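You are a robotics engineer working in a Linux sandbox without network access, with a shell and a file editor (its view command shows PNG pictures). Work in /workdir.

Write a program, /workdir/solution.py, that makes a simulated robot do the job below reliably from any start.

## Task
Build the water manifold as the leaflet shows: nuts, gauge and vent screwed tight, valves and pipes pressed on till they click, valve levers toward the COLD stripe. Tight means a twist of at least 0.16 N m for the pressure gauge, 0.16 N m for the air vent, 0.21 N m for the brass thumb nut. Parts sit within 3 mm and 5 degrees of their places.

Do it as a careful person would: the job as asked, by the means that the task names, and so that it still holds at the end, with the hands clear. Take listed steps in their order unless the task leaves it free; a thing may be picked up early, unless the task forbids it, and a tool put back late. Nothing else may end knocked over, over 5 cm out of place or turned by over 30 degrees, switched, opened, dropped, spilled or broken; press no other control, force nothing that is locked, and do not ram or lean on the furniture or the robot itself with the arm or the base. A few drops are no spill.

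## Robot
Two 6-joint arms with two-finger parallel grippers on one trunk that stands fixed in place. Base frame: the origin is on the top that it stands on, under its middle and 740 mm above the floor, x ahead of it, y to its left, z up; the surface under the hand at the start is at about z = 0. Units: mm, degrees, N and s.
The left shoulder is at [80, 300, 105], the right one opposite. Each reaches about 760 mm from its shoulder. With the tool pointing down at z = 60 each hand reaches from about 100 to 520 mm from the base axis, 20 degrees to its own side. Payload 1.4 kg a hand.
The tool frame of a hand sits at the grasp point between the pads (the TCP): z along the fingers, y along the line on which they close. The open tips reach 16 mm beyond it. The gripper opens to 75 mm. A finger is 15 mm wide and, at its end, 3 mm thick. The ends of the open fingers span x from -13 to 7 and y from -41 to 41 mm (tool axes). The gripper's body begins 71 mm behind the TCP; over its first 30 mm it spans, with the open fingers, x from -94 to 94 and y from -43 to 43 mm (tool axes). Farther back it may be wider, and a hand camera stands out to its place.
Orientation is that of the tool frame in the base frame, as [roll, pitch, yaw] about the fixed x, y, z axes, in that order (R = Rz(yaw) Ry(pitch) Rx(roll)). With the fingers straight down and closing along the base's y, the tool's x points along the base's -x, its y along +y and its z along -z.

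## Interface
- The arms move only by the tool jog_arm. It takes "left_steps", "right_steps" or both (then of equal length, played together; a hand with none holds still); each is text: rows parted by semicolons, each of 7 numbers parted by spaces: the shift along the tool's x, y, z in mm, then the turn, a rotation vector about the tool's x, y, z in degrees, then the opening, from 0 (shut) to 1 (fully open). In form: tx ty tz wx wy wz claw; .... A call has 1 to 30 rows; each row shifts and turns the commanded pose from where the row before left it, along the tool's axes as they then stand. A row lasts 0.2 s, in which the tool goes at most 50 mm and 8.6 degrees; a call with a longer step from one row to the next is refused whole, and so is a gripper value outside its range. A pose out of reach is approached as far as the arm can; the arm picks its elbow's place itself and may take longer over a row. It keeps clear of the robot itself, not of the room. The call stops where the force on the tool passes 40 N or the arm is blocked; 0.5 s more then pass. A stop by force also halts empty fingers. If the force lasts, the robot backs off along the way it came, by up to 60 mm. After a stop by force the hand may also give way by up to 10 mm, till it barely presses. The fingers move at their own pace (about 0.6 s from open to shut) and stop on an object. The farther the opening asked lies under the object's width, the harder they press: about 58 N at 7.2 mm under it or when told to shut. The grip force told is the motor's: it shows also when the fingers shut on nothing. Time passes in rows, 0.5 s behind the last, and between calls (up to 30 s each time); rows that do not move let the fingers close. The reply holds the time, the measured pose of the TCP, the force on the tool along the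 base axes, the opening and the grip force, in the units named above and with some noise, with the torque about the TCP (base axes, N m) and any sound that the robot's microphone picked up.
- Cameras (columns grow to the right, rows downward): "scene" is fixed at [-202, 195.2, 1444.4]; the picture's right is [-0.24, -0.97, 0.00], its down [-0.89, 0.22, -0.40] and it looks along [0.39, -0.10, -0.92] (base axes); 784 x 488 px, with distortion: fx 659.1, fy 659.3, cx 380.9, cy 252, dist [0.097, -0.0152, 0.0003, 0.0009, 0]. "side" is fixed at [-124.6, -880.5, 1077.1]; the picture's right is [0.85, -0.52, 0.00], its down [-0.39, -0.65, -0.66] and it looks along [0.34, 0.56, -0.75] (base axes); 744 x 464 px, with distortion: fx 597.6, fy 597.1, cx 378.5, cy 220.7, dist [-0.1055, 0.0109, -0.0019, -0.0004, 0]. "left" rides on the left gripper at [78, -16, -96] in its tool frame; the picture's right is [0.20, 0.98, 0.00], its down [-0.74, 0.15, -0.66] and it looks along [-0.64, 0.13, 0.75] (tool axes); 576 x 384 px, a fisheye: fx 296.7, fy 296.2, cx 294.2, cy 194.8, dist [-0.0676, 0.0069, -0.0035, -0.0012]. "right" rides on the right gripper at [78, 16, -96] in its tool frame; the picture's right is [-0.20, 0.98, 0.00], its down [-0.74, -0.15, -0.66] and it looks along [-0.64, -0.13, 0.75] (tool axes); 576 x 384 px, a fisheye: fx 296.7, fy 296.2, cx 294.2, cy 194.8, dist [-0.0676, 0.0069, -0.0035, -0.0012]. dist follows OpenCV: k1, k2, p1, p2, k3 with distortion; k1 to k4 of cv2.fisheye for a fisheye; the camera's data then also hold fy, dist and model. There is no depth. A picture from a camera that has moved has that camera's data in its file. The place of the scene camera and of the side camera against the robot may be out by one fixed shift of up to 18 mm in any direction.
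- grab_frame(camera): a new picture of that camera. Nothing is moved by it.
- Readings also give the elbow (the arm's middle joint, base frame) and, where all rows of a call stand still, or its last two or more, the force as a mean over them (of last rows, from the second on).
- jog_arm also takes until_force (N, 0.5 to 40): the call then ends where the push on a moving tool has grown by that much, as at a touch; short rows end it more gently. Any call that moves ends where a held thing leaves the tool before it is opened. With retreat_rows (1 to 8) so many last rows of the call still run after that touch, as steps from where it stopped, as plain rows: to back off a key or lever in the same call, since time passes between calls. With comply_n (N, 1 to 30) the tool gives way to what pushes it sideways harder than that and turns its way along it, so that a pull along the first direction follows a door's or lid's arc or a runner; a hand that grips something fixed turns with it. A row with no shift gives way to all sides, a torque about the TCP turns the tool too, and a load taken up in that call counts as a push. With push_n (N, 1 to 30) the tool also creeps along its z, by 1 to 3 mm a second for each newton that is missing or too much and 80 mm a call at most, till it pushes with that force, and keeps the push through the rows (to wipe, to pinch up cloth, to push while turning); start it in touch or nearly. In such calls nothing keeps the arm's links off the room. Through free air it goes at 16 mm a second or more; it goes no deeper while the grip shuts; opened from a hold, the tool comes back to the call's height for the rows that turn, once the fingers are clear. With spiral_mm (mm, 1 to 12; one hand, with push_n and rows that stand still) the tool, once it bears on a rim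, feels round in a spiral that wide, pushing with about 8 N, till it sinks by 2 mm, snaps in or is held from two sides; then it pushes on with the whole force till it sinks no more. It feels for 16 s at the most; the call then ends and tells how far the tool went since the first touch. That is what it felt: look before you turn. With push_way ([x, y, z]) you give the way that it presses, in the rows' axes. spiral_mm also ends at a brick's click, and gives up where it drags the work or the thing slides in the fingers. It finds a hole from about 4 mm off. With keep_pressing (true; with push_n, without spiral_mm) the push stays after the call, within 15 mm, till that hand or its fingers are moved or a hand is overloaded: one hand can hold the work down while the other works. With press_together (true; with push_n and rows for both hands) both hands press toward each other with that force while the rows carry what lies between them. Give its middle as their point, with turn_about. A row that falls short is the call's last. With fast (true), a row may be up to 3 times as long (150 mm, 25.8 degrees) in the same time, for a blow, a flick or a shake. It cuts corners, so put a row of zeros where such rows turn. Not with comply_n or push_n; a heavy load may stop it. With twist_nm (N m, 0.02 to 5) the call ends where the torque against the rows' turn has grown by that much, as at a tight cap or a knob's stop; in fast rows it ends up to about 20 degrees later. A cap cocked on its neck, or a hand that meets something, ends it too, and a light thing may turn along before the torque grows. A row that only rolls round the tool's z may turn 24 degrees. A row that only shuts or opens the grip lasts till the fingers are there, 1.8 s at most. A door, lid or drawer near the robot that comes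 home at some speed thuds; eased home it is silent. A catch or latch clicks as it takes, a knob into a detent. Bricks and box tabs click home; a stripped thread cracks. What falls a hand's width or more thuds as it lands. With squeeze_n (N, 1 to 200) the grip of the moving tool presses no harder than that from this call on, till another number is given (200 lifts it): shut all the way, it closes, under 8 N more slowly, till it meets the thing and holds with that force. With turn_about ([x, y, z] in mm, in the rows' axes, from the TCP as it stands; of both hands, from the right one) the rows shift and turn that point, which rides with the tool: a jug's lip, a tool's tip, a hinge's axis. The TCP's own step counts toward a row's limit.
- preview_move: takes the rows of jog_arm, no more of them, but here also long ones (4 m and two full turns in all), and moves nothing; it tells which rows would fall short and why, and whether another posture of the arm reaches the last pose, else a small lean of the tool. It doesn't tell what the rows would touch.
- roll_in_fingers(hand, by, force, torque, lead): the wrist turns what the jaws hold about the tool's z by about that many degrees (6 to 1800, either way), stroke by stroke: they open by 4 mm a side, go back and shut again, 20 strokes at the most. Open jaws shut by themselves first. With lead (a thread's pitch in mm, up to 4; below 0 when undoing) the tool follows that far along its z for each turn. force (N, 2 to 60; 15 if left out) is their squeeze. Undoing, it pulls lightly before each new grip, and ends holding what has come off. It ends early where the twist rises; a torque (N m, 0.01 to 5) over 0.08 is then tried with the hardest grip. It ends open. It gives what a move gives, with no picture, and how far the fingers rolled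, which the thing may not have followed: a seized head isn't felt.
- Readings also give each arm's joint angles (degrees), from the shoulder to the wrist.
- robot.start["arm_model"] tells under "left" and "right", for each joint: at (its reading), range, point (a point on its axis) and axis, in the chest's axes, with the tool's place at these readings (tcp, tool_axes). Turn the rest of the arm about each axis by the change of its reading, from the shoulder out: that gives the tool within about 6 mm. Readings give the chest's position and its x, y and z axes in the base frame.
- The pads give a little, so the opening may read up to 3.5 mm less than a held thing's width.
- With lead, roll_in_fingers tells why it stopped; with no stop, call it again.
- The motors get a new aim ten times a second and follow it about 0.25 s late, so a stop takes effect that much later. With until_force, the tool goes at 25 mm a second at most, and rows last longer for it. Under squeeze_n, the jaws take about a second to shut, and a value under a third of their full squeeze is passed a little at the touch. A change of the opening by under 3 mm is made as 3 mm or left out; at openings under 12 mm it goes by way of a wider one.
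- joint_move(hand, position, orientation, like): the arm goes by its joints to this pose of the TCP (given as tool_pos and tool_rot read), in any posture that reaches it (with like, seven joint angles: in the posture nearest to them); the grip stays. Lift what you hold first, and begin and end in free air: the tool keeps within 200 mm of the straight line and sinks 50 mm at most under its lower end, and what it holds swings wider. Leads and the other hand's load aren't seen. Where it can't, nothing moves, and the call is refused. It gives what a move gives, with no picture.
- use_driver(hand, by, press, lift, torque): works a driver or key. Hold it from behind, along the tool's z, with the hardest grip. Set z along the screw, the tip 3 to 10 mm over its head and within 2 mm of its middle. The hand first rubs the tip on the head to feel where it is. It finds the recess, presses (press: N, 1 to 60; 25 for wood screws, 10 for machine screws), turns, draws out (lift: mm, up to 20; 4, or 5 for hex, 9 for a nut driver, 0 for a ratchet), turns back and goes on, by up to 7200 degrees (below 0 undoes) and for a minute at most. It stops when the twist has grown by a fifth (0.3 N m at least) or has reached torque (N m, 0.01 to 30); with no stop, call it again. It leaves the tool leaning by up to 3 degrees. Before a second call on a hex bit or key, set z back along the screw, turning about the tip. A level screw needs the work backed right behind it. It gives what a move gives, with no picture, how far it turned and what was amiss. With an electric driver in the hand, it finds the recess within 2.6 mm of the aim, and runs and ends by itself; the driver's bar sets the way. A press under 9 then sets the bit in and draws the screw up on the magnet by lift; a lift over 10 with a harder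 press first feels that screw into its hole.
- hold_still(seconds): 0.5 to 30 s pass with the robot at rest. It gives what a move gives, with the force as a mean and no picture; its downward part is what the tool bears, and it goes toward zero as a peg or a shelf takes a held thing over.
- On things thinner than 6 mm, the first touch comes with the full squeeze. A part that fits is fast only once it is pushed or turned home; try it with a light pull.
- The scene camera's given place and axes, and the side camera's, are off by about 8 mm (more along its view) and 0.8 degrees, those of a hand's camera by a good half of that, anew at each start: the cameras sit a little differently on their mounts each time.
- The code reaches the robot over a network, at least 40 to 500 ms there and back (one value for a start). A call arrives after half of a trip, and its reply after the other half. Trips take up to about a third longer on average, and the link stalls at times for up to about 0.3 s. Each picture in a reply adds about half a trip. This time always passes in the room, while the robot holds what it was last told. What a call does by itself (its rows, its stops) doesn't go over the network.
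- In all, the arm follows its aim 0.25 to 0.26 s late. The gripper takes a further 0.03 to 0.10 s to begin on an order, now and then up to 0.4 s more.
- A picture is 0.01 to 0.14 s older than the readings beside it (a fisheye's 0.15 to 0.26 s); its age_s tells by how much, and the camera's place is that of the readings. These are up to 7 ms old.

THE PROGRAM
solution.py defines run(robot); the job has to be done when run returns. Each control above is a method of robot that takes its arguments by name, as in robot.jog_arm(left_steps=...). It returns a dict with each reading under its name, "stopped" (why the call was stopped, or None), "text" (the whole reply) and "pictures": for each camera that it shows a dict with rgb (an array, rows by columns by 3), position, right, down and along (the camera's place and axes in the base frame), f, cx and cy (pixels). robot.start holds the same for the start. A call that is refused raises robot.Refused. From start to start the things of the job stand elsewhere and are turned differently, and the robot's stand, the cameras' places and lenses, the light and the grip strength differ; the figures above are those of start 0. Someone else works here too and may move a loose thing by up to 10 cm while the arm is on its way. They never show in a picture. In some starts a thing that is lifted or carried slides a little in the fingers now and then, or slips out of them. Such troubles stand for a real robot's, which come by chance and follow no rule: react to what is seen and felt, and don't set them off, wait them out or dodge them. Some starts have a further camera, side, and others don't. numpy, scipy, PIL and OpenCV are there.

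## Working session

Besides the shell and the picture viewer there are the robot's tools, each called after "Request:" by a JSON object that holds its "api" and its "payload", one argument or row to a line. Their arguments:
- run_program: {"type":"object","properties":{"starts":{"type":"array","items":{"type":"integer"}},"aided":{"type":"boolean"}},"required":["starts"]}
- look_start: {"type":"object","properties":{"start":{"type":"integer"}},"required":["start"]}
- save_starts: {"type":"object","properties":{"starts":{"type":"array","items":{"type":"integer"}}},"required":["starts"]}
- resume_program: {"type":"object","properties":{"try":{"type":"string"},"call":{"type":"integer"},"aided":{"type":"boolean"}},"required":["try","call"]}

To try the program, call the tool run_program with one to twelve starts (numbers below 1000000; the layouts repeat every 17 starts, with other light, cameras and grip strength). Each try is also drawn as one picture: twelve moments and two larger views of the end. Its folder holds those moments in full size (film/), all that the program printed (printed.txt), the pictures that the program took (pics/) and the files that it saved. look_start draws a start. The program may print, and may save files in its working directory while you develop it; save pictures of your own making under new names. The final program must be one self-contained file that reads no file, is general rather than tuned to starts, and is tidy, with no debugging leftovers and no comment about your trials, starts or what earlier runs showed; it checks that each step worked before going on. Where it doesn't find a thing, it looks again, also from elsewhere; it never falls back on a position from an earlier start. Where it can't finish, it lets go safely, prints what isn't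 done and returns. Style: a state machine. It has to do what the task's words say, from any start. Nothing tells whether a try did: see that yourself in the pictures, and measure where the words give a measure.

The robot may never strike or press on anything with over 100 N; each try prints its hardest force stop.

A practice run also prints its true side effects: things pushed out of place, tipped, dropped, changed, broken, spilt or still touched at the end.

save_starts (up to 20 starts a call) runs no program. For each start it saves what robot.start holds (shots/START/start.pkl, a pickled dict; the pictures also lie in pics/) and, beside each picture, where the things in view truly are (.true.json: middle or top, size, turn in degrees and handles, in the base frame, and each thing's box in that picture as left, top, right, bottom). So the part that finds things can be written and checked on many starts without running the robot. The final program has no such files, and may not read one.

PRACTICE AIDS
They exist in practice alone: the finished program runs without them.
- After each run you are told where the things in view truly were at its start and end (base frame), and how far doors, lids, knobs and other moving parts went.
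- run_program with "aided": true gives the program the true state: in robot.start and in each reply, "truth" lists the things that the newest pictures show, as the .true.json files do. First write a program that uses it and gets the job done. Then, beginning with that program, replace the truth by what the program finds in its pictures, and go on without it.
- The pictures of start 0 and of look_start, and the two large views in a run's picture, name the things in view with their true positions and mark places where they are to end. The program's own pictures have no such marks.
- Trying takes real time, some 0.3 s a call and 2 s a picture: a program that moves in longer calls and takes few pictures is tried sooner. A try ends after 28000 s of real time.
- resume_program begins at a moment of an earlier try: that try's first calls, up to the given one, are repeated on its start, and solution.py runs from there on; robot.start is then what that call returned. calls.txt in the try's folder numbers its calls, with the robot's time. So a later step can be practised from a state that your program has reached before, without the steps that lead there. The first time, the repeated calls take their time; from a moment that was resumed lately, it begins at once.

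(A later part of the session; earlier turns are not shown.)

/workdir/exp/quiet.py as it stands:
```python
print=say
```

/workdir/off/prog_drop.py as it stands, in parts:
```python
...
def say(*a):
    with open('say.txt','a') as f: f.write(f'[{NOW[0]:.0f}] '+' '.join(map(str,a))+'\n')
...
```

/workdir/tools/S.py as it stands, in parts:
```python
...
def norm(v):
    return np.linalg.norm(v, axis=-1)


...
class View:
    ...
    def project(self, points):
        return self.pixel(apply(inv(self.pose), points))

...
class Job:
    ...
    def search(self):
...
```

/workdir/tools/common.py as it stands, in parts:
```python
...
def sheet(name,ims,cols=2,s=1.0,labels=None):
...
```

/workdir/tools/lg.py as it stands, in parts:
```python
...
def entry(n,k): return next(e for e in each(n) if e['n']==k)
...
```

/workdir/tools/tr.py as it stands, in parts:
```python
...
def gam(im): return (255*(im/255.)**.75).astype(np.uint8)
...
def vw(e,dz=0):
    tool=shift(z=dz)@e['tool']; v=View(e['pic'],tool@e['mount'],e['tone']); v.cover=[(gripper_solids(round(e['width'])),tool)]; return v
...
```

```bash
cd /workdir; ls runs/020_start300; for n in 300 301 302 303; do echo "=== $n"; grep -h 'DROP\|admit\|##\|took\|ALIGN\|placed?.*fast True\|END' runs/020_start$n/say.txt | grep -v 'on purpose' | awk -F'[][]' '$2>270' | sed -E 's/ +/ /g; s/width.*//; s/turned 0 fast True//; s/shutoff //' | cut -c1-175; done
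```

```text
calls.txt
film
film.png
log.pkl
pics
printed.txt
say.txt
solution.py
trace.pkl
=== 300
[280] #37 admit clamp [318.4, 195.5, 20.4] q0.13 fit 0.62 share 1.23 tilt 11 rest False truth ('clamp bar', [-26.4, 383.5, -14.4], 108.0, 0)
[280] #37 admit red valve [222.0, 132.0, 11.4] q0.40 fit 0.70 share 1.85 tilt 93 rest False truth ('red valve', [-0.0, -3.0, 1.6], 74.0, 90)
[280] #37 admit clamp [399.0, 101.1, 35.4] q0.12 fit 0.60 share 0.50 tilt 28 rest False truth ('clamp bar', [181.0, 413.9, -29.4], -26.0, 0)
[308] #39 took q0.67 [222.0, 129.8, 17.6] 
[338] #42 took q0.68 [465.4, 319.4, 11.9] 
[364] #45 took q0.67 [184.4, 440.5, 27.9] 
[367] DROP red valve [285.8, 248.0, 93.1]
[377] #47 admit red valve [331.9, 274.3, 10.9] q0.51 fit 0.68 share 0.98 tilt 90 rest True truth ('red valve', [-0.9, -0.3, 2.1], 85.0, 90)
[394] #48 took q0.62 [331.8, 274.1, 12.7] 
[416] ## Setback the red valve gets no nearer to its seat 
[433] #52 took q0.72 [249.3, -223.5, 12.3] 
[455] #55 took q0.79 [316.3, -299.8, 14.6] 
[462] #57 admit vent [211.7, -13.7, 14.7] q0.24 fit 0.50 share 0.40 tilt 93 rest True truth ('air vent', [298.3, -218.3, 1.3], 78.0, 96)
[485] #58 took q0.72 [272.6, 66.9, 29.1] 
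[506] placed? fit 0.71 n101 share 0.79 vis 1.00 [0.0, -0.6, 1.4, 0.2, 0.1, 19.4] 
[506] ALIGN 8:red valve 
[519] placed? fit 0.68 n104 share 0.80 vis 1.00 [-0.1, -0.3, 1.0, -0.0, -0.0, 0.4] 
[537] #64 took q0.76 [266.3, -146.8, 12.8] 
[567] #67 took q0.67 [204.9, -86.2, 12.6] 
[594] #70 took q0.66 [184.0, 498.0, 28.4] 
[598] DROP blue valve [273.0, 162.7, 139.4]
[605] #72 admit clamp [320.8, 241.8, 20.6] q0.11 fit 0.68 share 0.41 tilt 14 rest False truth ('clamp bar', [-28.8, 337.2, -14.6], 108.0, 0)
[608] #73 admit clamp [580.7, 517.9, 6.7] q0.62 fit 0.91 share 0.62 tilt 1 rest True truth ('clamp bar', [-0.7, -2.9, -0.7], -26.0, 0)
[608] #73 admit clamp [353.0, 237.3, 5.8] q0.41 fit 0.82 share 0.65 tilt 0 rest True truth ('clamp bar', [-61.0, 341.7, 0.2], 108.0, 0)
[627] #76 admit blue valve [305.1, 194.6, 27.6] q0.25 fit 0.73 share 1.23 tilt 86 rest False truth ('blue valve', [0.9, 3.4, -4.6], -106.0, 90)
[627] #76 admit clamp [296.6, 122.1, 20.8] q0.13 fit 0.55 share 0.81 tilt 14 rest False truth ('clamp bar', [-4.6, 456.9, -14.8], 108.0, 0)
[638] ## Setback the blue valve is not made out 
[651] #78 admit blue valve [305.4, 197.9, 24.4] q0.52 fit 0.52 share 0.89 tilt 90 rest False truth ('blue valve', [0.6, 0.1, -1.4], -106.0, 90)
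[651] ## Setback there is no way to grip the blue valve 
[660] #79 admit clamp [301.3, 128.6, 10.1] q0.15 fit 0.51 share 0.61 tilt 90 rest True truth ('clamp bar', [-9.3, 450.4, -4.1], 108.0, 0)
[666] #79 took q0.83 [268.5, -35.7, 12.0] 
[692] #82 took q0.74 [251.4, 55.6, 12.9] 
[724] #85 took q0.67 [388.5, 404.9, 29.0] 
[729] DROP blue valve [307.8, 210.9, 137.9]
[736] #87 admit vent [313.8, 277.6, 14.8] q0.35 fit 0.46 share 0.98 tilt 90 rest True truth ('air vent', [196.2, -509.6, 1.2], 78.0, 96)
[742] #88 admit blue valve [310.3, 200.0, 21.3] q0.55 fit 0.66 share 0.65 tilt 99 rest False truth ('blue valve', [-4.3, -2.0, 1.7], -106.0, 90)
[742] #88 admit vent [371.5, 231.0, 18.2] q0.17 fit 0.54 share 0.83 tilt 71 rest False truth ('air vent', [138.5, -463.0, -2.2], 78.0, 96)
[747] #89 admit blue valve [305.4, 198.6, 20.9] q0.46 fit 0.51 share 0.93 tilt 90 rest False truth ('blue valve', [0.6, -0.6, 2.1], -106.0, 90)
[747] #89 admit vent [335.9, 263.7, 18.7] q0.34 fit 0.58 share 0.97 tilt 105 rest False truth ('air vent', [174.1, -495.7, -2.7], 78.0, 96)
[751] #90 admit blue valve [305.9, 199.9, 20.6] q0.43 fit 0.47 share 0.85 tilt 86 rest False truth ('blue valve', [0.1, -1.9, 2.4], -106.0, 90)
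[751] #90 admit vent [307.3, 276.7, 20.6] q0.48 fit 0.60 share 0.93 tilt 103 rest False truth ('air vent', [202.7, -508.7, -4.6], 78.0, 96)
[755] #91 admit blue valve [306.9, 199.8, 19.9] q0.43 fit 0.46 share 0.82 tilt 82 rest False truth ('blue valve', [-0.9, -1.8, 3.1], -106.0, 90)
[755] #91 admit vent [307.0, 275.9, 19.8] q0.46 fit 0.53 share 0.70 tilt 104 rest False truth ('air vent', [203.0, -507.9, -3.8], 78.0, 96)
[758] #92 admit nut [612.7, 479.7, 7.0] q0.55 fit 0.97 share 0.91 tilt 0 rest True truth ('brass thumb nut', [3.3, 0.3, 0.0], -6.0, 0)
[763] #93 admit gauge [583.1, -100.7, 20.5] q0.31 fit 0.56 share 0.69 tilt 89 rest True truth ('pressure gauge', [-87.1, 34.7, -2.5], -90.0, 0)
[763] #93 admit gauge [578.3, 73.1, 18.8] q0.19 fit 0.47 share 0.50 tilt 58 rest False truth ('pressure gauge', [-82.3, -139.1, -0.8], -90.0, 0)
[783] #95 admit clamp [360.6, 228.8, 20.5] q0.19 fit 0.76 share 0.62 tilt 14 rest False truth ('clamp bar', [-68.6, 350.2, -14.5], 108.0, 0)
[788] #96 admit vent [343.0, 236.5, 19.2] q0.54 fit 0.63 share 1.07 tilt 105 rest False truth ('air vent', [167.0, -468.5, -3.2], 78.0, 96)
[788] #96 admit blue valve [306.6, 199.1, 23.8] q0.52 fit 0.59 share 0.67 tilt 89 rest False truth ('blue valve', [-0.6, -1.1, -0.8], -106.0, 90)
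[802] #99 admit blue valve [306.2, 199.1, 22.0] q0.60 fit 0.65 share 0.87 tilt 89 rest False truth ('blue valve', [-0.2, -1.1, 1.0], -106.0, 90)
[802] #99 admit vent [367.9, 249.5, 14.6] q0.29 fit 0.51 share 0.97 tilt 91 rest True truth ('air vent', [142.1, -481.5, 1.4], 78.0, 96)
[821] #101 took q0.79 [387.7, -50.3, 12.3] 
[840] ## Setback the blue valve gets no nearer to its seat 
[847] #106 admit gauge [522.2, -98.1, 19.6] q0.29 fit 0.83 share 0.48 tilt 91 rest True truth ('pressure gauge', [-26.2, 32.1, -1.6], -90.0, 0)
[852] #107 admit vent [343.9, 268.6, 18.1] q0.42 fit 0.83 share 0.66 tilt 106 rest False truth ('air vent', [166.1, -500.6, -2.1], 78.0, 96)
[865] #109 took q0.59 [397.6, 399.6, 28.6] 
[885] placed? fit 0.59 n86 share 0.68 vis 1.00 [-0.7, -0.3, 1.1, 0.0, -0.2, -20.6] 
[885] ALIGN 11:blue valve 
[901] placed? fit 0.57 n92 share 0.65 vis 1.00 [0.0, -0.7, 0.5, 0.4, -0.1, -0.2] 
[904] #115 admit clamp [375.2, 111.9, 20.8] q0.16 fit 0.55 share 1.10 tilt 12 rest False truth ('clamp bar', [204.8, 403.1, -14.8], -26.0, 0)
[909] #116 admit clamp [377.5, 112.3, 20.6] q0.53 fit 0.59 share 0.50 tilt 12 rest False truth ('clamp bar', [202.5, 402.7, -14.6], -26.0, 0)
[916] #116 took q0.81 [345.3, 32.9, 12.7] 
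[952] #119 took q0.63 [274.4, 41.1, 12.0] 
[986] #122 took q0.70 [202.4, -3.0, 29.1] 
[989] DROP red valve [334.9, 180.6, 96.1]
[996] #124 admit vent [301.1, 289.5, 16.2] q0.40 fit 0.52 share 0.68 tilt 88 rest True truth ('air vent', [208.9, -521.5, -0.2], 78.0, 96)
[1002] #125 admit blue valve [306.8, 198.3, 23.7] q0.61 fit 0.68 share 0.85 tilt 83 rest False truth ('blue valve', [-0.8, -0.3, -0.7], -106.0, 90)
[1002] #125 admit blue valve [305.5, 236.3, 66.9] q0.38 fit 0.58 share 1.00 tilt 4 rest False truth ('blue valve', [0.5, -2.3, 3.1], -26.0, 0)
[1010] #126 admit red valve [284.7, 10.5, 11.0] q0.54 fit 0.72 share 0.92 tilt 90 rest True truth ('red valve', [-0.7, 0.5, 0.0], -173.0, 90)
[1030] #127 took q0.79 [285.0, 11.5, 12.3] 
[1064] #130 took q0.64 [268.4, 54.9, 11.5] 
[1070] #132 admit blue valve [307.2, 195.8, 27.1] q0.18 fit 0.60 share 1.67 tilt 86 rest False truth ('blue valve', [-1.2, 2.2, -4.1], -106.0, 90)
[1070] #132 admit clamp [355.9, 123.4, 20.5] q0.15 fit 0.51 share 0.83 tilt 14 rest False truth ('clamp bar', [224.1, 391.6, -14.5], -26.0, 0)
[1094] #133 took q0.69 [263.8, 57.8, 28.4] 
[1098] DROP red valve [332.3, 187.7, 93.1]
[1104] #135 admit blue valve [307.3, 196.9, 28.0] q0.44 fit 0.49 share 0.83 tilt 78 rest False truth ('blue valve', [-1.3, 1.1, -5.0], -106.0, 90)
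[1104] #135 admit vent [312.0, 275.0, 20.3] q0.37 fit 0.47 share 0.99 tilt 103 rest False truth ('air vent', [198.0, -507.0, -4.3], 78.0, 96)
[1111] #136 admit blue valve [308.1, 200.6, 11.0] q0.40 fit 0.45 share 0.82 tilt 90 rest True truth ('blue valve', [-2.1, -2.6, 12.0], -106.0, 90)
[1111] #136 admit vent [302.5, 259.1, 14.9] q0.51 fit 0.64 share 0.83 tilt 91 rest True truth ('air vent', [207.5, -491.1, 1.1], 78.0, 96)
[1118] #137 admit vent [288.0, 269.9, 19.5] q0.37 fit 0.47 share 0.72 tilt 104 rest False truth ('air vent', [222.0, -501.9, -3.5], 78.0, 96)
[1126] #138 admit clamp [415.9, 217.0, 5.8] q0.16 fit 0.84 share 0.88 tilt 0 rest True truth ('clamp bar', [164.1, 298.0, 0.2], -26.0, 0)
[1126] #138 admit clamp [315.9, 262.2, 20.3] q0.34 fit 0.76 share 0.50 tilt 16 rest False truth ('clamp bar', [-23.9, 316.8, -14.3], 108.0, 0)
[1126] #138 admit clamp [387.2, 146.2, 19.5] q0.10 fit 0.53 share 0.90 tilt 15 rest False truth ('clamp bar', [192.8, 368.8, -13.5], -26.0, 0)
[1126] #138 admit gauge [673.4, 623.3, 19.4] q0.30 fit 0.68 share 0.52 tilt 92 rest True truth ('pressure gauge', [-177.4, -689.3, -1.4], -90.0, 0)
[1152] #140 took q0.75 [537.4, -318.7, 12.4] 
[1168] END cpu 173 MB 223 pics 141
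=== 301
[285] ## Setback the red bar does not go onto its seat 
[300] placed? fit 0.71 n335 share 0.46 vis 0.69 [-0.1, -0.5, 0.6, 0.1, 0.1, -0.2] 
[304] #37 admit clamp [211.9, 417.5, 10.3] q0.66 fit 0.83 share 0.73 tilt 98 rest False truth ('clamp bar', [0.1, -0.5, -4.3], 22.0, 0)
[317] #38 took q0.70 [394.6, 307.9, 27.3] 
[336] placed? fit 0.69 n338 share 0.36 vis 0.70 [0.2, -0.1, 1.0, 0.1, 0.1, 0.1] 
[346] #42 admit blue valve [200.9, -387.4, 13.6] q0.62 fit 0.62 share 0.92 tilt 89 rest True truth ('blue valve', [2.1, 0.4, -2.6], 176.0, 90)
[346] #42 admit blue valve [446.4, -555.9, 11.3] q0.45 fit 0.61 share 0.63 tilt 90 rest True truth ('blue valve', [2.6, -0.1, -0.3], 73.0, 90)
[362] #43 took q0.85 [519.4, -201.2, 16.1] 
[392] #46 took q0.82 [212.8, -523.2, 16.7] 
[394] ## Setback the right arm did not get there: stopped in row 4 (right hand): the held thing left the tool; the commanded pose is now the measured one 
[401] #48 admit vent [221.3, -546.9, 14.5] q0.71 fit 0.81 share 0.97 tilt 89 rest True truth ('air vent', [0.7, 1.9, 0.5], -60.0, 90)
[414] ## Setback the vent does not come up 
[421] #50 admit vent [217.4, -550.2, 16.0] q0.71 fit 0.79 share 0.97 tilt 87 rest True truth ('air vent', [1.6, 2.2, -1.0], -60.0, 90)
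[421] #50 admit clamp [280.4, -182.2, 34.6] q0.08 fit 0.56 share 0.41 tilt 34 rest False truth ('clamp bar', [-68.4, 599.2, -28.6], 22.0, 0)
[434] #51 took q0.81 [216.5, -549.9, 16.4] 
[469] #54 took q0.86 [331.7, -540.2, 28.0] 
[477] DROP vent [405.8, -302.3, 111.4]
[488] #56 admit vent [403.8, -337.9, 47.4] q0.66 fit 0.75 share 0.94 tilt 79 rest False truth ('air vent', [2.2, 2.9, -4.4], -136.0, 90)
[488] #56 admit gauge [585.8, -189.3, 19.3] q0.20 fit 0.70 share 0.42 tilt 57 rest False truth ('pressure gauge', [-94.8, 99.3, -1.3], -105.0, 0)
[524] #59 took q0.69 [405.1, -337.3, 44.0] 
[556] #62 took q0.80 [298.2, -464.0, 16.2] 
[579] ## Setback the vent gets no nearer to its seat 
[594] #67 took q0.81 [312.5, -539.7, 27.6] 
[601] DROP vent [392.1, -76.7, 99.9]
[609] #69 admit vent [470.2, -143.7, 15.0] q0.70 fit 0.82 share 0.98 tilt 92 rest True truth ('air vent', [-0.2, -0.3, 0.0], -74.0, 90)
[609] #69 admit clamp [376.9, 9.3, 20.4] q0.15 fit 0.79 share 0.40 tilt 14 rest False truth ('clamp bar', [-164.9, 407.7, -14.4], 22.0, 0)
[627] #70 took q0.76 [470.8, -145.3, 14.9] 
[650] #73 admit clamp [264.9, 82.9, 9.1] q0.16 fit 0.53 share 0.82 tilt 91 rest True truth ('clamp bar', [-52.9, 334.1, -3.1], 22.0, 0)
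[661] #73 took q0.70 [184.6, 140.6, 16.0] 
[692] ## Setback the vent does not come up 
[699] #77 admit vent [187.9, -156.1, 28.4] q0.79 fit 0.88 share 0.92 tilt 1 rest True truth ('air vent', [-0.9, 0.1, -0.4], 45.0, 0)
[699] #77 admit clamp [347.5, -35.8, 20.2] q0.21 fit 0.45 share 1.12 tilt 12 rest False truth ('clamp bar', [-135.5, 452.8, -14.2], 22.0, 0)
[713] #78 took q0.80 [187.0, -156.7, 28.1] 
[721] #80 admit clamp [272.1, 10.6, 20.5] q0.24 fit 0.53 share 0.69 tilt 12 rest False truth ('clamp bar', [-60.1, 406.4, -14.5], 22.0, 0)
[735] #81 admit clamp [397.4, -29.4, 21.1] q0.45 fit 0.64 share 0.77 tilt 13 rest False truth ('clamp bar', [-185.4, 446.4, -15.1], 22.0, 0)
[743] #81 took q0.81 [492.3, -90.6, 17.9] 
[755] DROP gauge [320.7, -70.8, 95.3]
[764] #83 admit clamp [611.8, -86.0, 35.2] q0.37 fit 0.57 share 0.43 tilt 31 rest False truth ('clamp bar', [-80.8, 532.0, -15.2], 105.0, 0)
[764] ## Setback the gauge is not made out 
[768] ## Setback the gauge is not made out 
[781] #85 admit clamp [392.2, 104.1, 20.3] q0.25 fit 0.85 share 0.68 tilt 14 rest False truth ('clamp bar', [-180.2, 312.9, -14.3], 22.0, 0)
[781] ## Setback the gauge is not made out 
[791] #86 admit clamp [549.1, 495.8, 6.6] q0.50 fit 0.81 share 0.61 tilt 6 rest True truth ('clamp bar', [-18.1, -49.8, 13.4], 105.0, 0)
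[791] ## Setback the gauge is not made out 
[805] ## Setback the gauge is not made out 
[817] ## Setback the gauge is not made out 
[822] #89 admit gauge [327.9, -30.1, 16.7] q0.14 fit 0.51 share 1.70 tilt 180 rest True truth ('pressure gauge', [0.1, 4.1, 7.3], -99.0, 180)
[822] #89 admit gauge [325.6, -34.9, 25.7] q0.12 fit 0.47 share 0.50 tilt 128 rest False truth ('pressure gauge', [2.4, 8.9, -1.7], -99.0, 180)
[829] #90 admit gauge [327.1, -29.7, 16.3] q0.68 fit 0.68 share 0.86 tilt 172 rest False truth ('pressure gauge', [0.9, 3.7, 7.7], -99.0, 180)
[829] #90 admit gauge [320.9, 69.0, 48.2] q0.14 fit 0.53 share 0.49 tilt 75 rest False truth ('pressure gauge', [7.1, -95.0, -24.2], -99.0, 180)
[829] ## Setback there is no way to grip the gauge 
[843] ## Setback there is no way to grip the gauge 
[852] #92 admit gauge [331.8, -29.7, 15.9] q0.63 fit 0.64 share 0.82 tilt 177 rest True truth ('pressure gauge', [-3.8, 3.7, 8.1], -99.0, 180)
[865] #93 admit gauge [324.0, -27.5, 17.2] q0.59 fit 0.59 share 0.74 tilt 170 rest False truth ('pressure gauge', [4.0, 1.5, 6.8], -99.0, 180)
[865] ## Setback there is no way to grip the gauge 
[875] #94 admit gauge [329.8, -30.2, 17.3] q0.52 fit 0.52 share 0.87 tilt 179 rest True truth ('pressure gauge', [-1.8, 4.2, 6.7], -99.0, 180)
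[875] ## Setback there is no way to grip the gauge 
[889] #95 admit gauge [330.6, -25.0, 18.8] q0.60 fit 0.60 share 0.81 tilt 178 rest True truth ('pressure gauge', [-2.6, -1.0, 5.2], -99.0, 180)
[889] ## Setback there is no way to grip the gauge 
[898] #96 admit clamp [376.7, 38.6, 20.6] q0.23 fit 0.77 share 0.86 tilt 14 rest False truth ('clamp bar', [-164.7, 378.4, -14.6], 22.0, 0)
[898] ## Setback there is no way to grip the gauge 
[913] ## Setback there is no way to grip the gauge 
[926] ## Setback there is no way to grip the gauge 
[933] ## Setback there is no way to grip the gauge 
[947] #100 admit gauge [326.2, -29.7, 17.1] q0.60 fit 0.60 share 0.65 tilt 178 rest True truth ('pressure gauge', [1.8, 3.7, 6.9], -99.0, 180)
[947] ## Setback there is no way to grip the gauge 
[956] END cpu 155 MB 225 pics 100
=== 302
[273] ## Setback there is no way to grip the clamp 
[278] #40 admit clamp [255.1, 48.5, 20.5] q0.12 fit 0.47 share 0.49 tilt 13 rest False truth ('clamp bar', [-74.1, 78.5, 32.5], 158.0, 10)
[278] ## Setback the clamp is not made out 
[283] #41 admit blue valve [489.2, 35.8, 11.1] q0.48 fit 0.59 share 0.82 tilt 90 rest True truth ('blue valve', [0.8, 0.2, -0.1], 115.0, 90)
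[298] #42 took q0.76 [441.0, 473.2, 6.7] 
[303] DROP clamp [283.1, 151.6, 109.0]
[311] #44 admit clamp [338.5, 201.3, 7.0] q0.61 fit 0.77 share 0.77 tilt 1 rest True truth ('clamp bar', [-0.5, 0.7, -1.0], -89.0, 0)
[311] #44 admit clamp [178.8, 184.1, 5.8] q0.49 fit 0.77 share 0.97 tilt 0 rest True truth ('clamp bar', [2.2, -57.1, 47.2], 158.0, 10)
[330] #46 admit clamp [282.8, 39.2, 20.5] q0.26 fit 0.88 share 0.61 tilt 14 rest False truth ('clamp bar', [-101.8, 87.8, 32.5], 158.0, 10)
[337] #46 took q0.69 [339.2, 202.1, 6.4] 
[368] #49 took q0.95 [461.8, 184.6, 7.3] 
[373] DROP nut [258.6, 132.0, 99.8]
[381] #51 admit clamp [309.3, 230.9, 6.0] q0.61 fit 0.74 share 0.88 tilt 1 rest True truth ('clamp bar', [-0.3, 0.1, 0.0], -29.0, 0)
[381] #51 admit nut [288.4, 148.4, 6.7] q0.72 fit 0.83 share 0.89 tilt 0 rest True truth ('brass thumb nut', [-0.4, 0.6, 0.3], -128.0, 0)
[388] #52 admit clamp [160.4, 165.7, 24.1] q0.72 fit 0.87 share 1.07 tilt 10 rest False truth ('clamp bar', [20.6, -38.7, 28.9], 158.0, 10)
[397] #52 took q0.82 [287.7, 149.0, 7.1] 
[400] DROP nut [217.2, 115.9, 88.8]
[408] #54 admit nut [308.2, 131.8, 6.8] q0.53 fit 0.64 share 0.91 tilt 0 rest True truth ('brass thumb nut', [-0.2, 0.2, 0.2], -85.0, 180)
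[415] #55 admit clamp [141.7, 185.1, 11.1] q0.91 fit 0.92 share 0.84 tilt 10 rest False truth ('clamp bar', [39.3, -58.1, 41.9], 158.0, 10)
[424] #55 took q0.88 [308.3, 132.4, 7.3] 
[456] #58 took q0.73 [259.0, -337.2, 11.7] 
[487] #61 took q0.84 [313.9, -483.2, 12.9] 
[519] #64 admit clamp [199.4, 100.0, 11.1] q0.13 fit 0.49 share 0.50 tilt 90 rest True truth ('clamp bar', [-18.4, 27.0, 41.9], 158.0, 10)
[527] #64 took q0.69 [242.5, 282.7, 28.1] 
[532] DROP red valve [261.0, 92.4, 95.7]
[540] #66 admit red valve [303.1, 98.0, 11.7] q0.55 fit 0.62 share 0.94 tilt 90 rest True truth ('blue valve', [186.9, -62.0, -0.7], 115.0, 90)
[540] #66 admit clamp [180.5, 179.8, 5.8] q0.24 fit 0.68 share 0.52 tilt 0 rest True truth ('clamp bar', [0.5, -52.8, 47.2], 158.0, 10)
[554] #67 took q0.70 [303.0, 97.9, 12.3] 
[584] #70 took q0.78 [147.5, 514.8, 15.8] 
[617] #73 took q0.69 [448.4, 184.9, 29.0] 
[622] DROP red valve [273.3, 69.3, 100.0]
[630] #75 admit red valve [344.9, 43.4, 11.4] q0.57 fit 0.69 share 0.94 tilt 90 rest True truth ('blue valve', [145.1, -7.4, -0.4], 115.0, 90)
[637] #76 admit clamp [192.0, 49.5, 20.1] q0.36 fit 0.69 share 0.99 tilt 11 rest False truth ('clamp bar', [-11.0, 77.5, 32.9], 158.0, 10)
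[637] #76 admit clamp [294.5, 35.1, 10.7] q0.20 fit 0.66 share 0.92 tilt 90 rest True truth ('clamp bar', [-113.5, 91.9, 42.3], 158.0, 10)
[645] #76 took q0.76 [345.2, 44.5, 12.9] 
[666] ## Setback the red valve gets no nearer to its seat 
[685] #81 took q0.70 [474.1, 433.5, 13.4] 
[718] #84 took q0.70 [282.7, 321.4, 28.4] 
[736] placed? fit 0.68 n104 share 0.84 vis 1.00 [0.6, -0.5, 1.3, 0.1, 0.2, 0.2] 
[758] #88 took q0.80 [212.9, -455.0, 12.8] 
[795] #91 took q0.63 [342.5, 143.5, 29.0] 
[800] DROP blue valve [202.3, 13.9, 106.7]
[807] #93 admit blue valve [234.7, 10.4, 46.4] q0.28 fit 0.52 share 1.82 tilt 91 rest False truth ('blue valve', [43.3, -229.4, -35.4], -65.0, 90)
[834] #95 took q0.68 [232.5, 9.1, 52.9] 
[858] #98 admit clamp [294.6, 46.7, 19.9] q0.17 fit 0.55 share 0.78 tilt 13 rest False truth ('clamp bar', [-113.6, 80.3, 33.1], 158.0, 10)
[866] ## Setback the blue valve does not come up 
[873] #99 admit blue valve [425.0, 63.6, 12.5] q0.46 fit 0.51 share 0.88 tilt 89 rest True truth ('blue valve', [65.0, -27.6, -1.5], 115.0, 90)
[873] #99 admit clamp [273.8, 47.7, 20.5] q0.40 fit 0.60 share 0.60 tilt 14 rest False truth ('clamp bar', [-92.8, 79.3, 32.5], 158.0, 10)
[886] #100 admit clamp [255.7, -97.4, 6.1] q0.20 fit 0.68 share 0.84 tilt 0 rest True truth ('clamp bar', [-74.7, 224.4, 46.9], 158.0, 10)
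[902] #101 took q0.81 [278.2, -221.4, 12.0] 
[934] #104 took q0.80 [184.8, -164.0, 15.3] 
[968] #107 took q0.68 [341.6, 143.7, 28.9] 
[973] DROP blue valve [190.1, 9.5, 105.5]
[981] #109 admit blue valve [242.6, 0.6, 18.9] q0.13 fit 0.49 share 1.67 tilt 89 rest False truth ('blue valve', [35.4, -219.6, -7.9], -65.0, 90)
[981] #109 admit clamp [193.2, 179.0, 6.0] q0.26 fit 0.60 share 0.64 tilt 1 rest True truth ('clamp bar', [-12.2, -52.0, 47.0], 158.0, 10)
[995] #110 admit blue valve [244.3, 0.4, 21.7] q0.48 fit 0.48 share 0.87 tilt 91 rest False truth ('blue valve', [33.7, -219.4, -10.7], -65.0, 90)
[1000] #111 admit clamp [280.0, 37.4, 20.5] q0.17 fit 0.68 share 0.45 tilt 14 rest False truth ('clamp bar', [-99.0, 89.6, 32.5], 158.0, 10)
[1012] ## Setback the blue valve gets no nearer to its seat 
[1019] #113 admit clamp [172.7, 171.0, 20.6] q0.48 fit 0.94 share 0.87 tilt 12 rest False truth ('clamp bar', [8.3, -44.0, 32.4], 158.0, 10)
[1034] #114 admit blue valve [245.1, 1.5, 21.0] q0.54 fit 0.54 share 0.63 tilt 90 rest False truth ('blue valve', [32.9, -220.5, -10.0], -65.0, 90)
[1045] ## Setback the fingers did not get hold of the blue valve 
[1062] #115 took q0.64 [426.9, 65.3, 12.9] 
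[1095] #118 took q0.57 [396.7, 261.6, 28.8] 
[1119] ## Setback the blue valve is upside down 
[1161] ## Setback the blue valve does not come up 
[1173] END cpu 138 MB 222 pics 123
=== 303
[286] placed? fit 0.71 n343 share 0.46 vis 0.67 [-0.8, 0.6, 0.8, -0.1, 0.2, 0.0] 
[296] ## Setback the blue valve is not made out 
[298] ## Setback the blue valve is not made out 
[316] #45 took q0.71 [197.9, -204.6, 11.2] 
[342] #48 took q0.67 [347.1, -576.6, 13.2] 
[366] #51 took q0.60 [192.9, -533.8, 29.3] 
[372] DROP blue valve [336.6, -142.5, 120.5]
[379] #53 admit blue valve [396.9, -177.4, 19.6] q0.63 fit 0.72 share 0.65 tilt 85 rest False truth ('blue valve', [-0.9, 1.4, -1.6], -70.0, 90)
[392] #54 took q0.73 [71.6, -487.4, 13.2] 
[424] #57 took q0.63 [170.9, -565.2, 29.7] 
[446] placed? fit 0.63 n94 share 0.58 vis 1.00 [0.2, -0.2, 0.6, 0.3, -0.4, -17.0] 
[446] ALIGN 12:blue valve 
[463] placed? fit 0.69 n93 share 0.74 vis 1.00 [-0.3, -0.3, 0.9, 0.1, 0.5, 3.2] 
[463] ALIGN 12:blue valve 
[477] placed? fit 0.67 n115 share 0.76 vis 1.00 [-0.3, -0.4, 0.9, 0.2, 0.3, -0.7] 
[490] #65 took q0.78 [325.4, -251.1, 48.0] 
[493] DROP blue pipe [307.4, -103.3, 114.7]
[499] #67 admit blue pipe [378.6, -131.5, 7.5] q0.76 fit 0.94 share 0.99 tilt 91 rest True truth ('red pipe tail', [-5.6, -110.5, 40.5], -81.0, 0)
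[499] #67 admit clamp [575.6, -39.5, 4.2] q0.31 fit 0.51 share 0.58 tilt 6 rest True truth ('clamp bar', [-97.6, 423.5, 13.8], 109.0, 11)
[510] #68 took q0.74 [333.4, -304.9, 48.0] 
[514] DROP blue pipe [294.1, -82.6, 134.8]
[522] #70 admit blue pipe [349.7, -143.6, 7.8] q0.64 fit 0.79 share 1.00 tilt 90 rest True truth ('red pipe tail', [23.3, -98.4, 40.2], -81.0, 0)
[530] #72 admit blue pipe [387.3, -158.8, 7.7] q0.63 fit 0.86 share 0.99 tilt 90 rest True truth ('red pipe tail', [-14.3, -83.2, 40.3], -81.0, 0)
[536] ## Setback there is no way to grip the blue pipe 
[546] ## Setback there is no way to grip the blue pipe 
[549] ## Setback there is no way to grip the blue pipe 
[553] ## Setback there is no way to grip the blue pipe 
[567] #77 took q0.76 [341.8, -359.0, 48.0] 
[586] placed? fit 0.94 n30 share 0.84 vis 1.00 [-0.1, -0.4, -0.2, -0.1, -0.0, -0.1] 
[592] #81 admit red valve [208.0, -314.7, 15.2] q0.87 fit 0.87 share 0.95 tilt 89 rest False truth ('red valve', [2.0, 0.7, -4.2], 25.0, 90)
[602] #81 took q0.87 [208.0, -314.7, 15.2] 
[628] #84 admit clamp [265.9, 382.3, 35.5] q0.45 fit 0.59 share 0.62 tilt 31 rest False truth ('clamp bar', [6.1, 21.7, -29.5], 48.0, 0)
[634] #84 took q0.70 [248.5, 229.9, 28.6] 
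[638] DROP red valve [269.9, 145.1, 80.8]
[645] #86 admit red valve [221.7, 190.7, 11.2] q0.59 fit 0.68 share 0.94 tilt 90 rest True truth ('red valve', [-0.7, -0.7, -0.2], -114.0, 90)
[645] #86 admit clamp [312.9, 36.1, 20.4] q0.13 fit 0.62 share 0.43 tilt 14 rest False truth ('clamp bar', [-40.9, 367.9, -14.4], 48.0, 0)
[650] #87 admit clamp [187.0, 62.1, 23.0] q0.12 fit 0.45 share 0.50 tilt 16 rest False truth ('clamp bar', [85.0, 341.9, -17.0], 48.0, 0)
[657] #87 took q0.77 [219.7, 192.0, 12.2] 
[680] #90 took q0.67 [444.4, 296.2, 11.1] 
[688] #92 admit clamp [243.2, 42.5, 5.5] q0.37 fit 0.62 share 0.50 tilt 1 rest True truth ('clamp bar', [28.8, 361.5, 0.5], 48.0, 0)
[688] #92 admit clamp [349.2, 45.6, 5.7] q0.27 fit 0.46 share 0.53 tilt 1 rest True truth ('clamp bar', [128.8, 338.4, 12.3], 109.0, 11)
[706] #93 took q0.70 [334.0, 113.7, 29.0] 
[710] DROP red valve [331.9, 51.2, 87.6]
[717] #95 admit red valve [354.2, 126.6, 10.6] q0.61 fit 0.74 share 0.92 tilt 91 rest True truth ('red valve', [-0.2, -0.6, 0.4], -168.0, 90)
[735] #96 took q0.79 [226.9, -625.1, 12.8] 
[759] #99 took q0.74 [192.8, -534.4, 29.5] 
[781] placed? fit 0.63 n106 share 0.80 vis 1.00 [-0.9, -0.1, 2.1, -0.8, -0.1, -28.4] 
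[781] ALIGN 10:red valve 
[796] placed? fit 0.64 n127 share 0.83 vis 1.00 [-0.0, 0.1, 1.5, -0.8, -0.4, -0.8] 
[800] ## Setback there is no way to grip the blue valve 
[805] ## Setback there is no way to grip the blue valve 
[823] ## Setback the right arm would meet the robot 
[828] ## Setback the blue valve is not made out 
[838] #109 admit blue valve [395.3, -177.5, 18.1] q0.68 fit 0.68 share 0.83 tilt 87 rest False truth ('blue valve', [0.7, 1.5, -0.1], -70.0, 90)
[838] #109 admit vent [630.5, -495.0, 16.5] q0.39 fit 0.61 share 0.64 tilt 88 rest True truth ('air vent', [-160.5, -105.0, -1.5], -118.0, 90)
[838] ## Setback there is no way to grip the blue valve 
[845] #110 admit blue valve [395.0, -177.3, 20.7] q0.68 fit 0.68 share 0.88 tilt 89 rest False truth ('blue valve', [1.0, 1.3, -2.7], -70.0, 90)
[845] ## Setback there is no way to grip the blue valve 
[859] ## Setback the blue valve is not made out 
[860] ## Setback the blue valve is not made out 
[863] #113 admit vent [136.9, -359.8, 18.1] q0.38 fit 0.65 share 0.79 tilt 71 rest False truth ('air vent', [333.1, -240.2, -3.1], -118.0, 90)
[875] #116 admit clamp [328.9, -40.0, 20.4] q0.10 fit 0.52 share 0.47 tilt 13 rest False truth ('clamp bar', [-56.9, 444.0, -14.4], 48.0, 0)
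[875] #116 admit clamp [318.7, 38.9, 20.4] q0.15 fit 0.64 share 0.60 tilt 14 rest False truth ('clamp bar', [-46.7, 365.1, -14.4], 48.0, 0)
[885] #117 admit blue valve [136.6, -364.3, 11.5] q0.47 fit 0.61 share 0.78 tilt 90 rest True truth ('blue valve', [-1.6, 3.3, -0.5], 175.0, 90)
[898] #118 took q0.75 [134.0, -362.1, 14.7] 
[925] #121 took q0.61 [248.4, -514.1, 14.5] 
[959] #124 took q0.61 [388.5, 208.4, 28.1] 
[966] DROP blue valve [213.3, -42.6, 212.3]
[980] #127 admit clamp [273.7, 406.0, 5.8] q0.62 fit 0.90 share 0.68 tilt 0 rest True truth ('clamp bar', [-1.7, -2.0, 0.2], 48.0, 0)
[1000] ## Setback there is no way to grip the blue valve 
[1005] #131 admit clamp [354.2, -65.8, 20.5] q0.14 fit 0.61 share 0.76 tilt 14 rest False truth ('clamp bar', [123.8, 449.8, -2.5], 109.0, 11)
[1005] #131 admit blue valve [241.9, -19.9, 39.5] q0.18 fit 0.81 share 0.95 tilt 132 rest False truth ('blue valve', [-0.9, 2.9, -0.5], 18.0, 37)
[1010] #132 admit clamp [255.8, -13.8, 5.8] q0.22 fit 0.52 share 0.58 tilt 0 rest True truth ('clamp bar', [16.2, 417.8, 0.2], 48.0, 0)
[1010] ## Setback there is no way to grip the blue valve 
[1014] ## Setback there is no way to grip the blue valve 
[1027] #134 admit clamp [550.4, -49.8, 20.2] q0.27 fit 0.48 share 0.48 tilt 20 rest False truth ('clamp bar', [-72.4, 433.8, -2.2], 109.0, 11)
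[1027] ## Setback there is no way to grip the blue valve 
[1031] ## Setback there is no way to grip the blue valve 
[1036] ## Setback there is no way to grip the blue valve 
[1040] ## Setback there is no way to grip the blue valve 
[1045] #138 admit vent [627.2, -491.3, 18.4] q0.35 fit 0.54 share 0.69 tilt 85 rest True truth ('air vent', [-157.2, -108.7, -3.4], -118.0, 90)
[1045] ## Setback there is no way to grip the blue valve 
[1053] ## Setback there is no way to grip the blue valve 
[1061] #140 admit gauge [515.3, 34.6, 18.5] q0.41 fit 0.54 share 0.79 tilt 58 rest False truth ('pressure gauge', [-5.3, -492.6, -0.5], 108.0, 0)
[1061] ## Setback there is no way to grip the blue valve 
[1072] ## Setback there is no way to grip the blue valve 
[1083] ## Setback there is no way to grip the blue valve 
[1102] ## Setback there is no way to grip the blue valve 
[1111] ## Setback there is no way to grip the blue valve 
[1116] ## Setback there is no way to grip the blue valve 
[1122] ## Setback there is no way to grip the blue valve 
[1130] END cpu 162 MB 237 pics 147
```

```bash
cd /workdir; cat > tools/dropsum.py <<'EOF'
import sys,re
run=sys.argv[1]
for n in sys.argv[2:]:
    L=open(f'/workdir/runs/{run}_start{n}/say.txt').read().split('\n'); out=[]; kind=None; ph=0; last=None
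    for l in L:
        m=re.match(r'\[(\d+)\]\s+(.*)',l)
        if not m: continue
        t,x=int(m.group(1)),m.group(2)
        def v(s): return '('+','.join(str(round(float(a))) for a in re.search(r'\[([^]]*)\]',s).group(1).split(','))+')'
        if x.startswith('DROP'): kind=x[5:x.index('[')].strip(); out.append(f'\n  {t} DROP {kind} {v(x)}:'); seen=0
        elif 'left the tool' in x and '##' in x: out.append(f'\n  {t} SLIP')
        elif kind is None: continue
        elif ' admit ' in x:
            k=x[x.index('admit')+6:x.index('[')].strip()
            if k==kind and seen<2: seen+=1; out.append(f" {x.split()[0]}{v(x)}t{re.search(r'tilt (.*?) ',x).group(1)}")
        elif '##' in x and 'purpose' not in x:
            s=re.sub(r'## Setback (the |there is )?','',x); s=re.sub(r'(red |blue )?(valve|vent|gauge|clamp|nut|pipe)','',s).strip()[:26]
            if out[-1].startswith(' !'+s): out[-1]+='+'
            else: out.append(' !'+s)
        elif ' took ' in x: out.append(f' T{v(x)}')
        elif x.startswith('placed?'): out.append(' P'+re.search(r', ([-0-9.]+)\] turned',x).group(1))
        elif x.startswith('truth') and 'valve' in x: out.append('/'+re.search(r'\] (-?\d+)',x).group(1))
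    print(n,''.join(out))
EOF
python tools/dropsum.py 020 304 305 306 307 308 309 310 311
```

```text
304 
  265 DROP red valve (390,168,101): #38(467,272,12)t89 T(467,273,13) T(486,438,13) T(374,277,30)
  341 DROP red valve (344,216,82): #47(289,244,12)t84 T(286,247,12) !gets no nearer to its seat T(466,446,30) P-0.3/0 T(216,-281,12) T(550,356,12) T(334,300,29)
  494 DROP blue valve (291,168,91): #65(321,316,11)t90 T(238,-167,12) T(405,295,13) T(466,426,29)
  576 DROP blue valve (395,225,115): #74(462,248,16)t91 T(320,316,12) !gets no nearer to its seat T(322,301,15) T(464,426,29) P41.6/42 P0.7/1 T(498,-58,11) T(205,-74,29)
  744 DROP red valve (285,-20,72): #94(207,-44,27)t90 !does not come up #97(207,-74,11)t91 T(206,-75,13) !right hand does not come t T(192,-135,13) T(287,308,29)
  875 DROP red valve (356,160,133): #108(233,306,12)t93 T(235,304,22) !gets no nearer to its seat T(469,418,13) T(405,363,29) P0.3/0 T(183,-23,12) T(383,302,15) T(488,425,29)
  1044 DROP blue valve (431,208,117): #130(451,331,11)t90 T(462,247,13) T(385,300,12) T(387,364,29)
  1131 DROP blue valve (361,168,118): #139(392,275,11)t90 T(451,332,13)
305 
  348 DROP vent (362,-234,78): #43(407,-229,19)t105 T(407,-229,16) T(348,-399,16) T(349,-177,28)
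  437 DROP vent (328,-134,83): #52(306,-164,16)t90 T(305,-166,16) !gets no nearer to its seat T(370,-400,27) T(564,-461,23)
  530 DROP gauge (476,-222,103): !is not made out #65(399,-204,18)t57 T(400,-204,18) T(349,-379,18)
  617 DROP gauge (326,-118,86): #72(373,-246,18)t179 T(378,-243,21) T(473,168,20) T(431,-98,18) T(305,-254,13) T(373,-442,13) T(486,167,28) !a move of the left arm was
  805 DROP blue valve (280,115,103): T(120,12,13) T(454,216,28) P8.3/8 P-0.6/-1 T(165,-401,12)
  977 SLIP T(188,-399,12) T(254,-195,13) T(288,268,29)
  1055 DROP red valve (321,196,84): #126(318,206,32)t140 T(316,207,36) T(513,236,12) T(397,259,29)
  1148 DROP red valve (342,153,93):
306 
  221 DROP clamp (402,135,86): #30(463,96,7)t1 #31(352,574,9)t4 T(351,574,10)
  252 DROP clamp (346,176,122): #33(388,211,6)t1 #35(385,210,12)t7 T(387,209,13) T(497,91,7)
  311 DROP nut (334,156,99): #42(322,79,11)t174 T(321,80,13) T(168,90,7)
  391 DROP nut (289,134,92): #51(194,161,10)t40 #52(195,162,8)t0 T(195,162,7) T(497,-78,11) T(375,-502,15) T(327,303,29)
  522 DROP red valve (362,64,108): #65(435,107,11)t90 T(435,108,12) T(164,-118,12) T(365,347,29)
  620 DROP red valve (388,226,82): #74(339,321,11)t90 T(339,321,12) !gets no nearer to its seat T(337,323,12) T(184,577,29) P1.2/1 T(245,-237,12) T(186,-140,12)
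  786 SLIP T(137,-47,12) T(416,375,12) T(185,579,29)
  872 DROP blue valve (337,424,70): #101(306,424,12)t90 T(181,-103,12) T(417,277,29)
  932 DROP blue valve (319,126,84): #107(317,79,11)t90 #108(315,79,19)t87 !no way to grip the+ !gets no nearer to its seat T(306,424,13) T(192,596,13) T(186,579,29) !is upside down T(409,376,29) !fingers did not get hold o T(252,-478,13)
307 
  303 DROP blue valve (323,215,89): #41(369,330,12)t90 T(369,331,11) T(225,554,15) T(237,545,29) !is upside down T(273,546,29) !gets no nearer to its seat T(479,-73,12) T(307,-144,12) T(200,417,28) P30.9/31 P1.1/1 T(390,-256,48)
  615 DROP blue pipe (277,108,147): #71(301,49,8)t90 !no way to grip the+ T(390,-200,48)
  658 DROP blue pipe (386,-58,128): #76(393,-36,7)t89 !no way to grip the+ T(391,-145,48) P-0.0 T(139,112,12) #85(394,-38,6)t86 T(306,-127,12) T(295,338,29)
  816 DROP red valve (325,252,88): #92(344,334,12)t90 T(204,-145,13) T(179,419,29)
  881 DROP red valve (360,200,104): #100(374,305,11)t90 T(344,336,12) #103(364,317,12)t91 T(456,336,12) !gets no nearer to its seat T(364,317,12) T(424,143,12) T(260,416,30) P-20.3/-21 P-0.7/-1 T(504,-4,12) T(286,-222,12) T(201,418,29)
308 
  290 SLIP
  356 DROP red valve (360,189,84): #47(331,235,19)t100 T(332,236,18) T(484,239,13) T(488,242,29)
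  430 DROP red valve (418,166,100): #56(437,249,12)t89 T(331,-357,11) !gets no nearer to its seat !does not come up #63(174,-122,29)t179 T(173,-122,28) T(474,-18,28) T(243,-279,11) T(526,303,29) P-20.7/-21 P-1.4/0 !does not come up+ !fingers did not get hold o !is not made out T(331,-449,12) T(314,-340,13) T(489,164,28)
  853 DROP blue valve (402,134,120): #95(467,101,19)t90 T(505,-91,12) !gets no nearer to its seat T(165,-141,14) T(188,109,29)
  973 DROP blue valve (282,129,99): #106(160,59,11)t90 T(158,60,11)
  998 SLIP #109(158,60,12)t89 T(157,62,12) T(486,175,12) T(356,317,30) !is upside down T(346,317,29)
309 
  348 DROP vent (236,-383,87): #53(356,-486,14)t89 T(353,-487,15) T(292,-502,15) T(291,-522,27)
  426 DROP vent (231,-401,89): #64(231,-633,19)t104 T(228,-639,16) !gets no nearer to its seat T(286,-476,15) T(392,-201,27) T(466,-635,28)
  568 DROP gauge (415,-425,140): #82(447,-485,18)t2 T(448,-485,18)
  608 DROP gauge (274,-296,100): #85(371,-333,20)t92 T(368,-334,24) #91(238,220,18)t88 T(234,219,20) T(272,-182,18) T(174,-651,11) T(307,-62,29)
  776 DROP blue valve (396,-213,89): T(190,-773,12) T(348,-454,28)
  872 DROP blue valve (400,-351,92): #118(440,-431,10)t84 #118(604,-535,11)t90 T(436,-433,15) T(286,-52,11) T(273,-48,32) P43.1/43 P-0.0/0 T(212,-493,11) T(276,-60,13) T(349,-455,29)
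  1095 DROP red valve (407,-370,107): #144(444,-476,21)t91 !no way to grip the+
310 
  495 DROP clamp (371,321,91): #55(377,387,7)t1 T(377,387,6)
  520 DROP clamp (341,240,93): #58(357,283,11)t12 #58(318,155,47)t164 T(357,284,10) T(471,249,7)
  584 DROP nut (398,238,97): #66(446,241,7)t0 T(446,243,7)
  609 DROP nut (396,235,95): #70(423,239,14)t90 T(424,238,14) !no place to put the T(527,240,7) T(103,37,13) T(464,322,29)
  721 DROP red valve (413,182,97): #81(418,179,15)t78 #82(419,178,15)t87 T(419,178,15) T(485,321,29)
  783 DROP red valve (388,136,102): #88(437,129,11)t90 T(438,128,13) T(405,336,13) T(419,342,29) P-29.5/-29 P0.4/0 T(168,-276,13) T(203,-20,28)
  970 DROP blue valve (282,98,88): #107(233,5,12)t90 T(142,-200,12) T(497,238,29)
  1042 DROP blue valve (388,165,133): #113(463,160,12)t91 T(222,-149,12) T(167,168,29) P42.7/42 P-0.1/0 T(517,150,13)
311 
  287 DROP blue valve (325,92,94): #35(276,86,17)t102 T(283,-195,12) T(248,-24,13) T(229,48,30) P7.6/7 P-0.1/0 T(390,-256,48)
  443 DROP blue pipe (371,85,150): #50(414,52,8)t90 !no way to grip the+ T(390,-201,48)
  491 DROP blue pipe (415,-79,134): #55(526,-215,15)t68 T(392,-147,48) P0.2 P0.1 T(312,-396,15) T(253,-256,13) T(231,46,29)
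  646 DROP red valve (400,89,105): T(395,-402,12) T(244,-26,13) T(231,47,29)
  888 DROP red valve (423,103,109): #96(407,71,24)t93 #97(370,142,11)t89 !no way to grip the+ T(404,69,24) !gets no nearer to its seat T(286,-180,12)
  997 SLIP T(280,-162,12) T(211,-67,30) P-30.1/-30 P0.3/0 T(320,-117,13) T(206,208,29)
  1147 DROP blue valve (257,183,78):
```

```bash
cd /workdir; cat tools/lg.py; sed -n 1,40p tools/tr.py | grep -n "def sheet" -A14
```

```text
from tr import *
import os
KINDS={k.name:k for k in [PLATE,CLAMP,NUT,GAUGE,VENT,*BARS.values(),*VALVES.values(),*PIPES.values()]}
def folder(n): return f'/workdir/off/{n}' if isinstance(n,int) else glob.glob(f'/workdir/runs/{n}')[0]
def each(n,f='log'):
    with open(folder(n)+f'/{f}.pkl','rb') as fh:
        while True:
            try: yield pickle.load(fh)
            except EOFError: return
def entry(n,k): return next(e for e in each(n) if e['n']==k)
def at(n,t): return [e for e in each(n) if e['t']<=t+.5][-1]
class Rb: pass
def crew_of(e,layout=0,walls=None):
    r=Rb(); r.start=start(layout%17); C=Fitter(r); B=C.bench; B.plate,B.rack=e['plate'],e['rack']; C.floor=48.
    B.loose=[Part(KINDS[k],T,q,h) for k,T,q,h in e['loose']]
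    for s,x in zip(B.steps,e['steps']): s.placed,s.fast,s.turned=x
    if e.get('chart') is not None: B.chart.seen,B.chart.wood,B.chart.ridges,B.chart.stood_on=[np.asarray(x,float) for x in e['chart'][:3]]+[e['chart'][3]>0]
    for h in C.hands:
        h.q=PARKED
        if e.get('errors') is not None: h.arm=Arm(h.side,e['errors'][12*(h.side<0):][:12])
        if h.name==e['hand']: h.q,h.slack,h.mount,h.tone,C.busy=e['q'],e['slack'],e['mount'],e['tone'],h; h.reply=dict(h.reply); h.reply[h.name+'_grip_width']=e['width']
    return C
def shown(e,s=1.5,crop=None,extra=(),only=None):
    v=vw(e); C=crew_of(e); last={}
    for name,T,sc,cnt in e['bodies']:
        if sc>.3 and (only is None or name in only): last[name,tuple((T[:2,3]/25).round())]=(KINDS[name].solids if name in KINDS else C.bench.assembly(),T)
    return over(v,list(last.values())+list(extra),s,crop)
def topmap(C,marks=()):
    H=C.bench.heights(); im=cv2.applyColorMap(np.clip(H*2.5,0,255).astype(np.uint8),cv2.COLORMAP_TURBO)[...,::-1].copy(); im[H<1]=np.where(np.kron(C.bench.chart.bare(),np.ones((4,4)))[H<1,None],200,120)
    for p in [shoulder(1),shoulder(-1),*marks]: r,c=cells(np.asarray(p)[:2]); cv2.circle(im,(int(c),int(r)),4,(255,0,255),2)
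    return im[::-1,::-1]
7:def sheet(name,ims,cols=2,s=1.0,labels=None):
8-    ims=[cv2.resize(i,None,fx=s,fy=s,interpolation=cv2.INTER_CUBIC if s>1 else cv2.INTER_AREA) for i in ims]
9-    H=max(i.shape[0] for i in ims); W=max(i.shape[1] for i in ims); out=np.zeros((-(-len(ims)//cols)*H,cols*W,3),np.uint8)
10-    for k,i in enumerate(ims):
11-        y,x=k//cols*H,k%cols*W; out[y:y+i.shape[0],x:x+i.shape[1]]=i
12-        if labels is not None:
13-            for c,w in(((0,0,0),3),((255,255,0),1)): cv2.putText(out,str(labels[k]),(x+3,y+14),0,.45,c,w)
14-    save(name,out)
15-def gam(im): return (255*(im/255.)**.75).astype(np.uint8)
16-def over(v,bodies,s=2,crop=None,others=()):
17-    im=cv2.resize(gam(v.rgb),None,fx=s,fy=s,interpolation=cv2.INTER_CUBIC)
18-    for solids,T in bodies:
19-        o=trace(v,solids,T,others,2.)
20-        for p in v.project(apply(T,o.points)):
21-            x,y=((p+.5)*s-.5).round().astype(int); im[max(y-(s>2),0):y+1,max(x-(s>2),0):x+1]=(0,255,0)
```

```bash
cd /workdir/tools; cat > t91.py <<'EOF'
from lg import *
cases=[(300,99,(306,198,23)),(300,125,(306,234,70)),(301,92,(328,-26,24)),(302,114,(242,1,19)),(302,55,(182,127,53)),(303,110,(396,-176,18)),(303,72,(387,-158,8)),(303,132,(241,-17,39)),(306,108,(314,80,17)),(307,71,(301,49,8)),(307,76,(393,-36,7)),(309,144,(441,-477,19)),(311,50,(414,52,8)),(311,97,(367,141,17)),(311,35,(276,86,17)),(308,95,(467,101,17))]
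ims=[]
for n,k,c in cases:
    e=entry(f'020_start{n}',k); v=vw(e); u=v.project(np.array(c,float)); d=norm(np.array(c)-v.eye); h=int(75*297/d)
    im=cv2.getRectSubPix(gam(v.rgb),(2*h,2*h),tuple(map(float,u))); ims.append(cv2.resize(im,(300,300),interpolation=cv2.INTER_CUBIC))
sheet('a',ims,4,1,[f'{n} #{k}' for n,k,c in cases])
EOF
python t91.py
```

```text
(no output)
```

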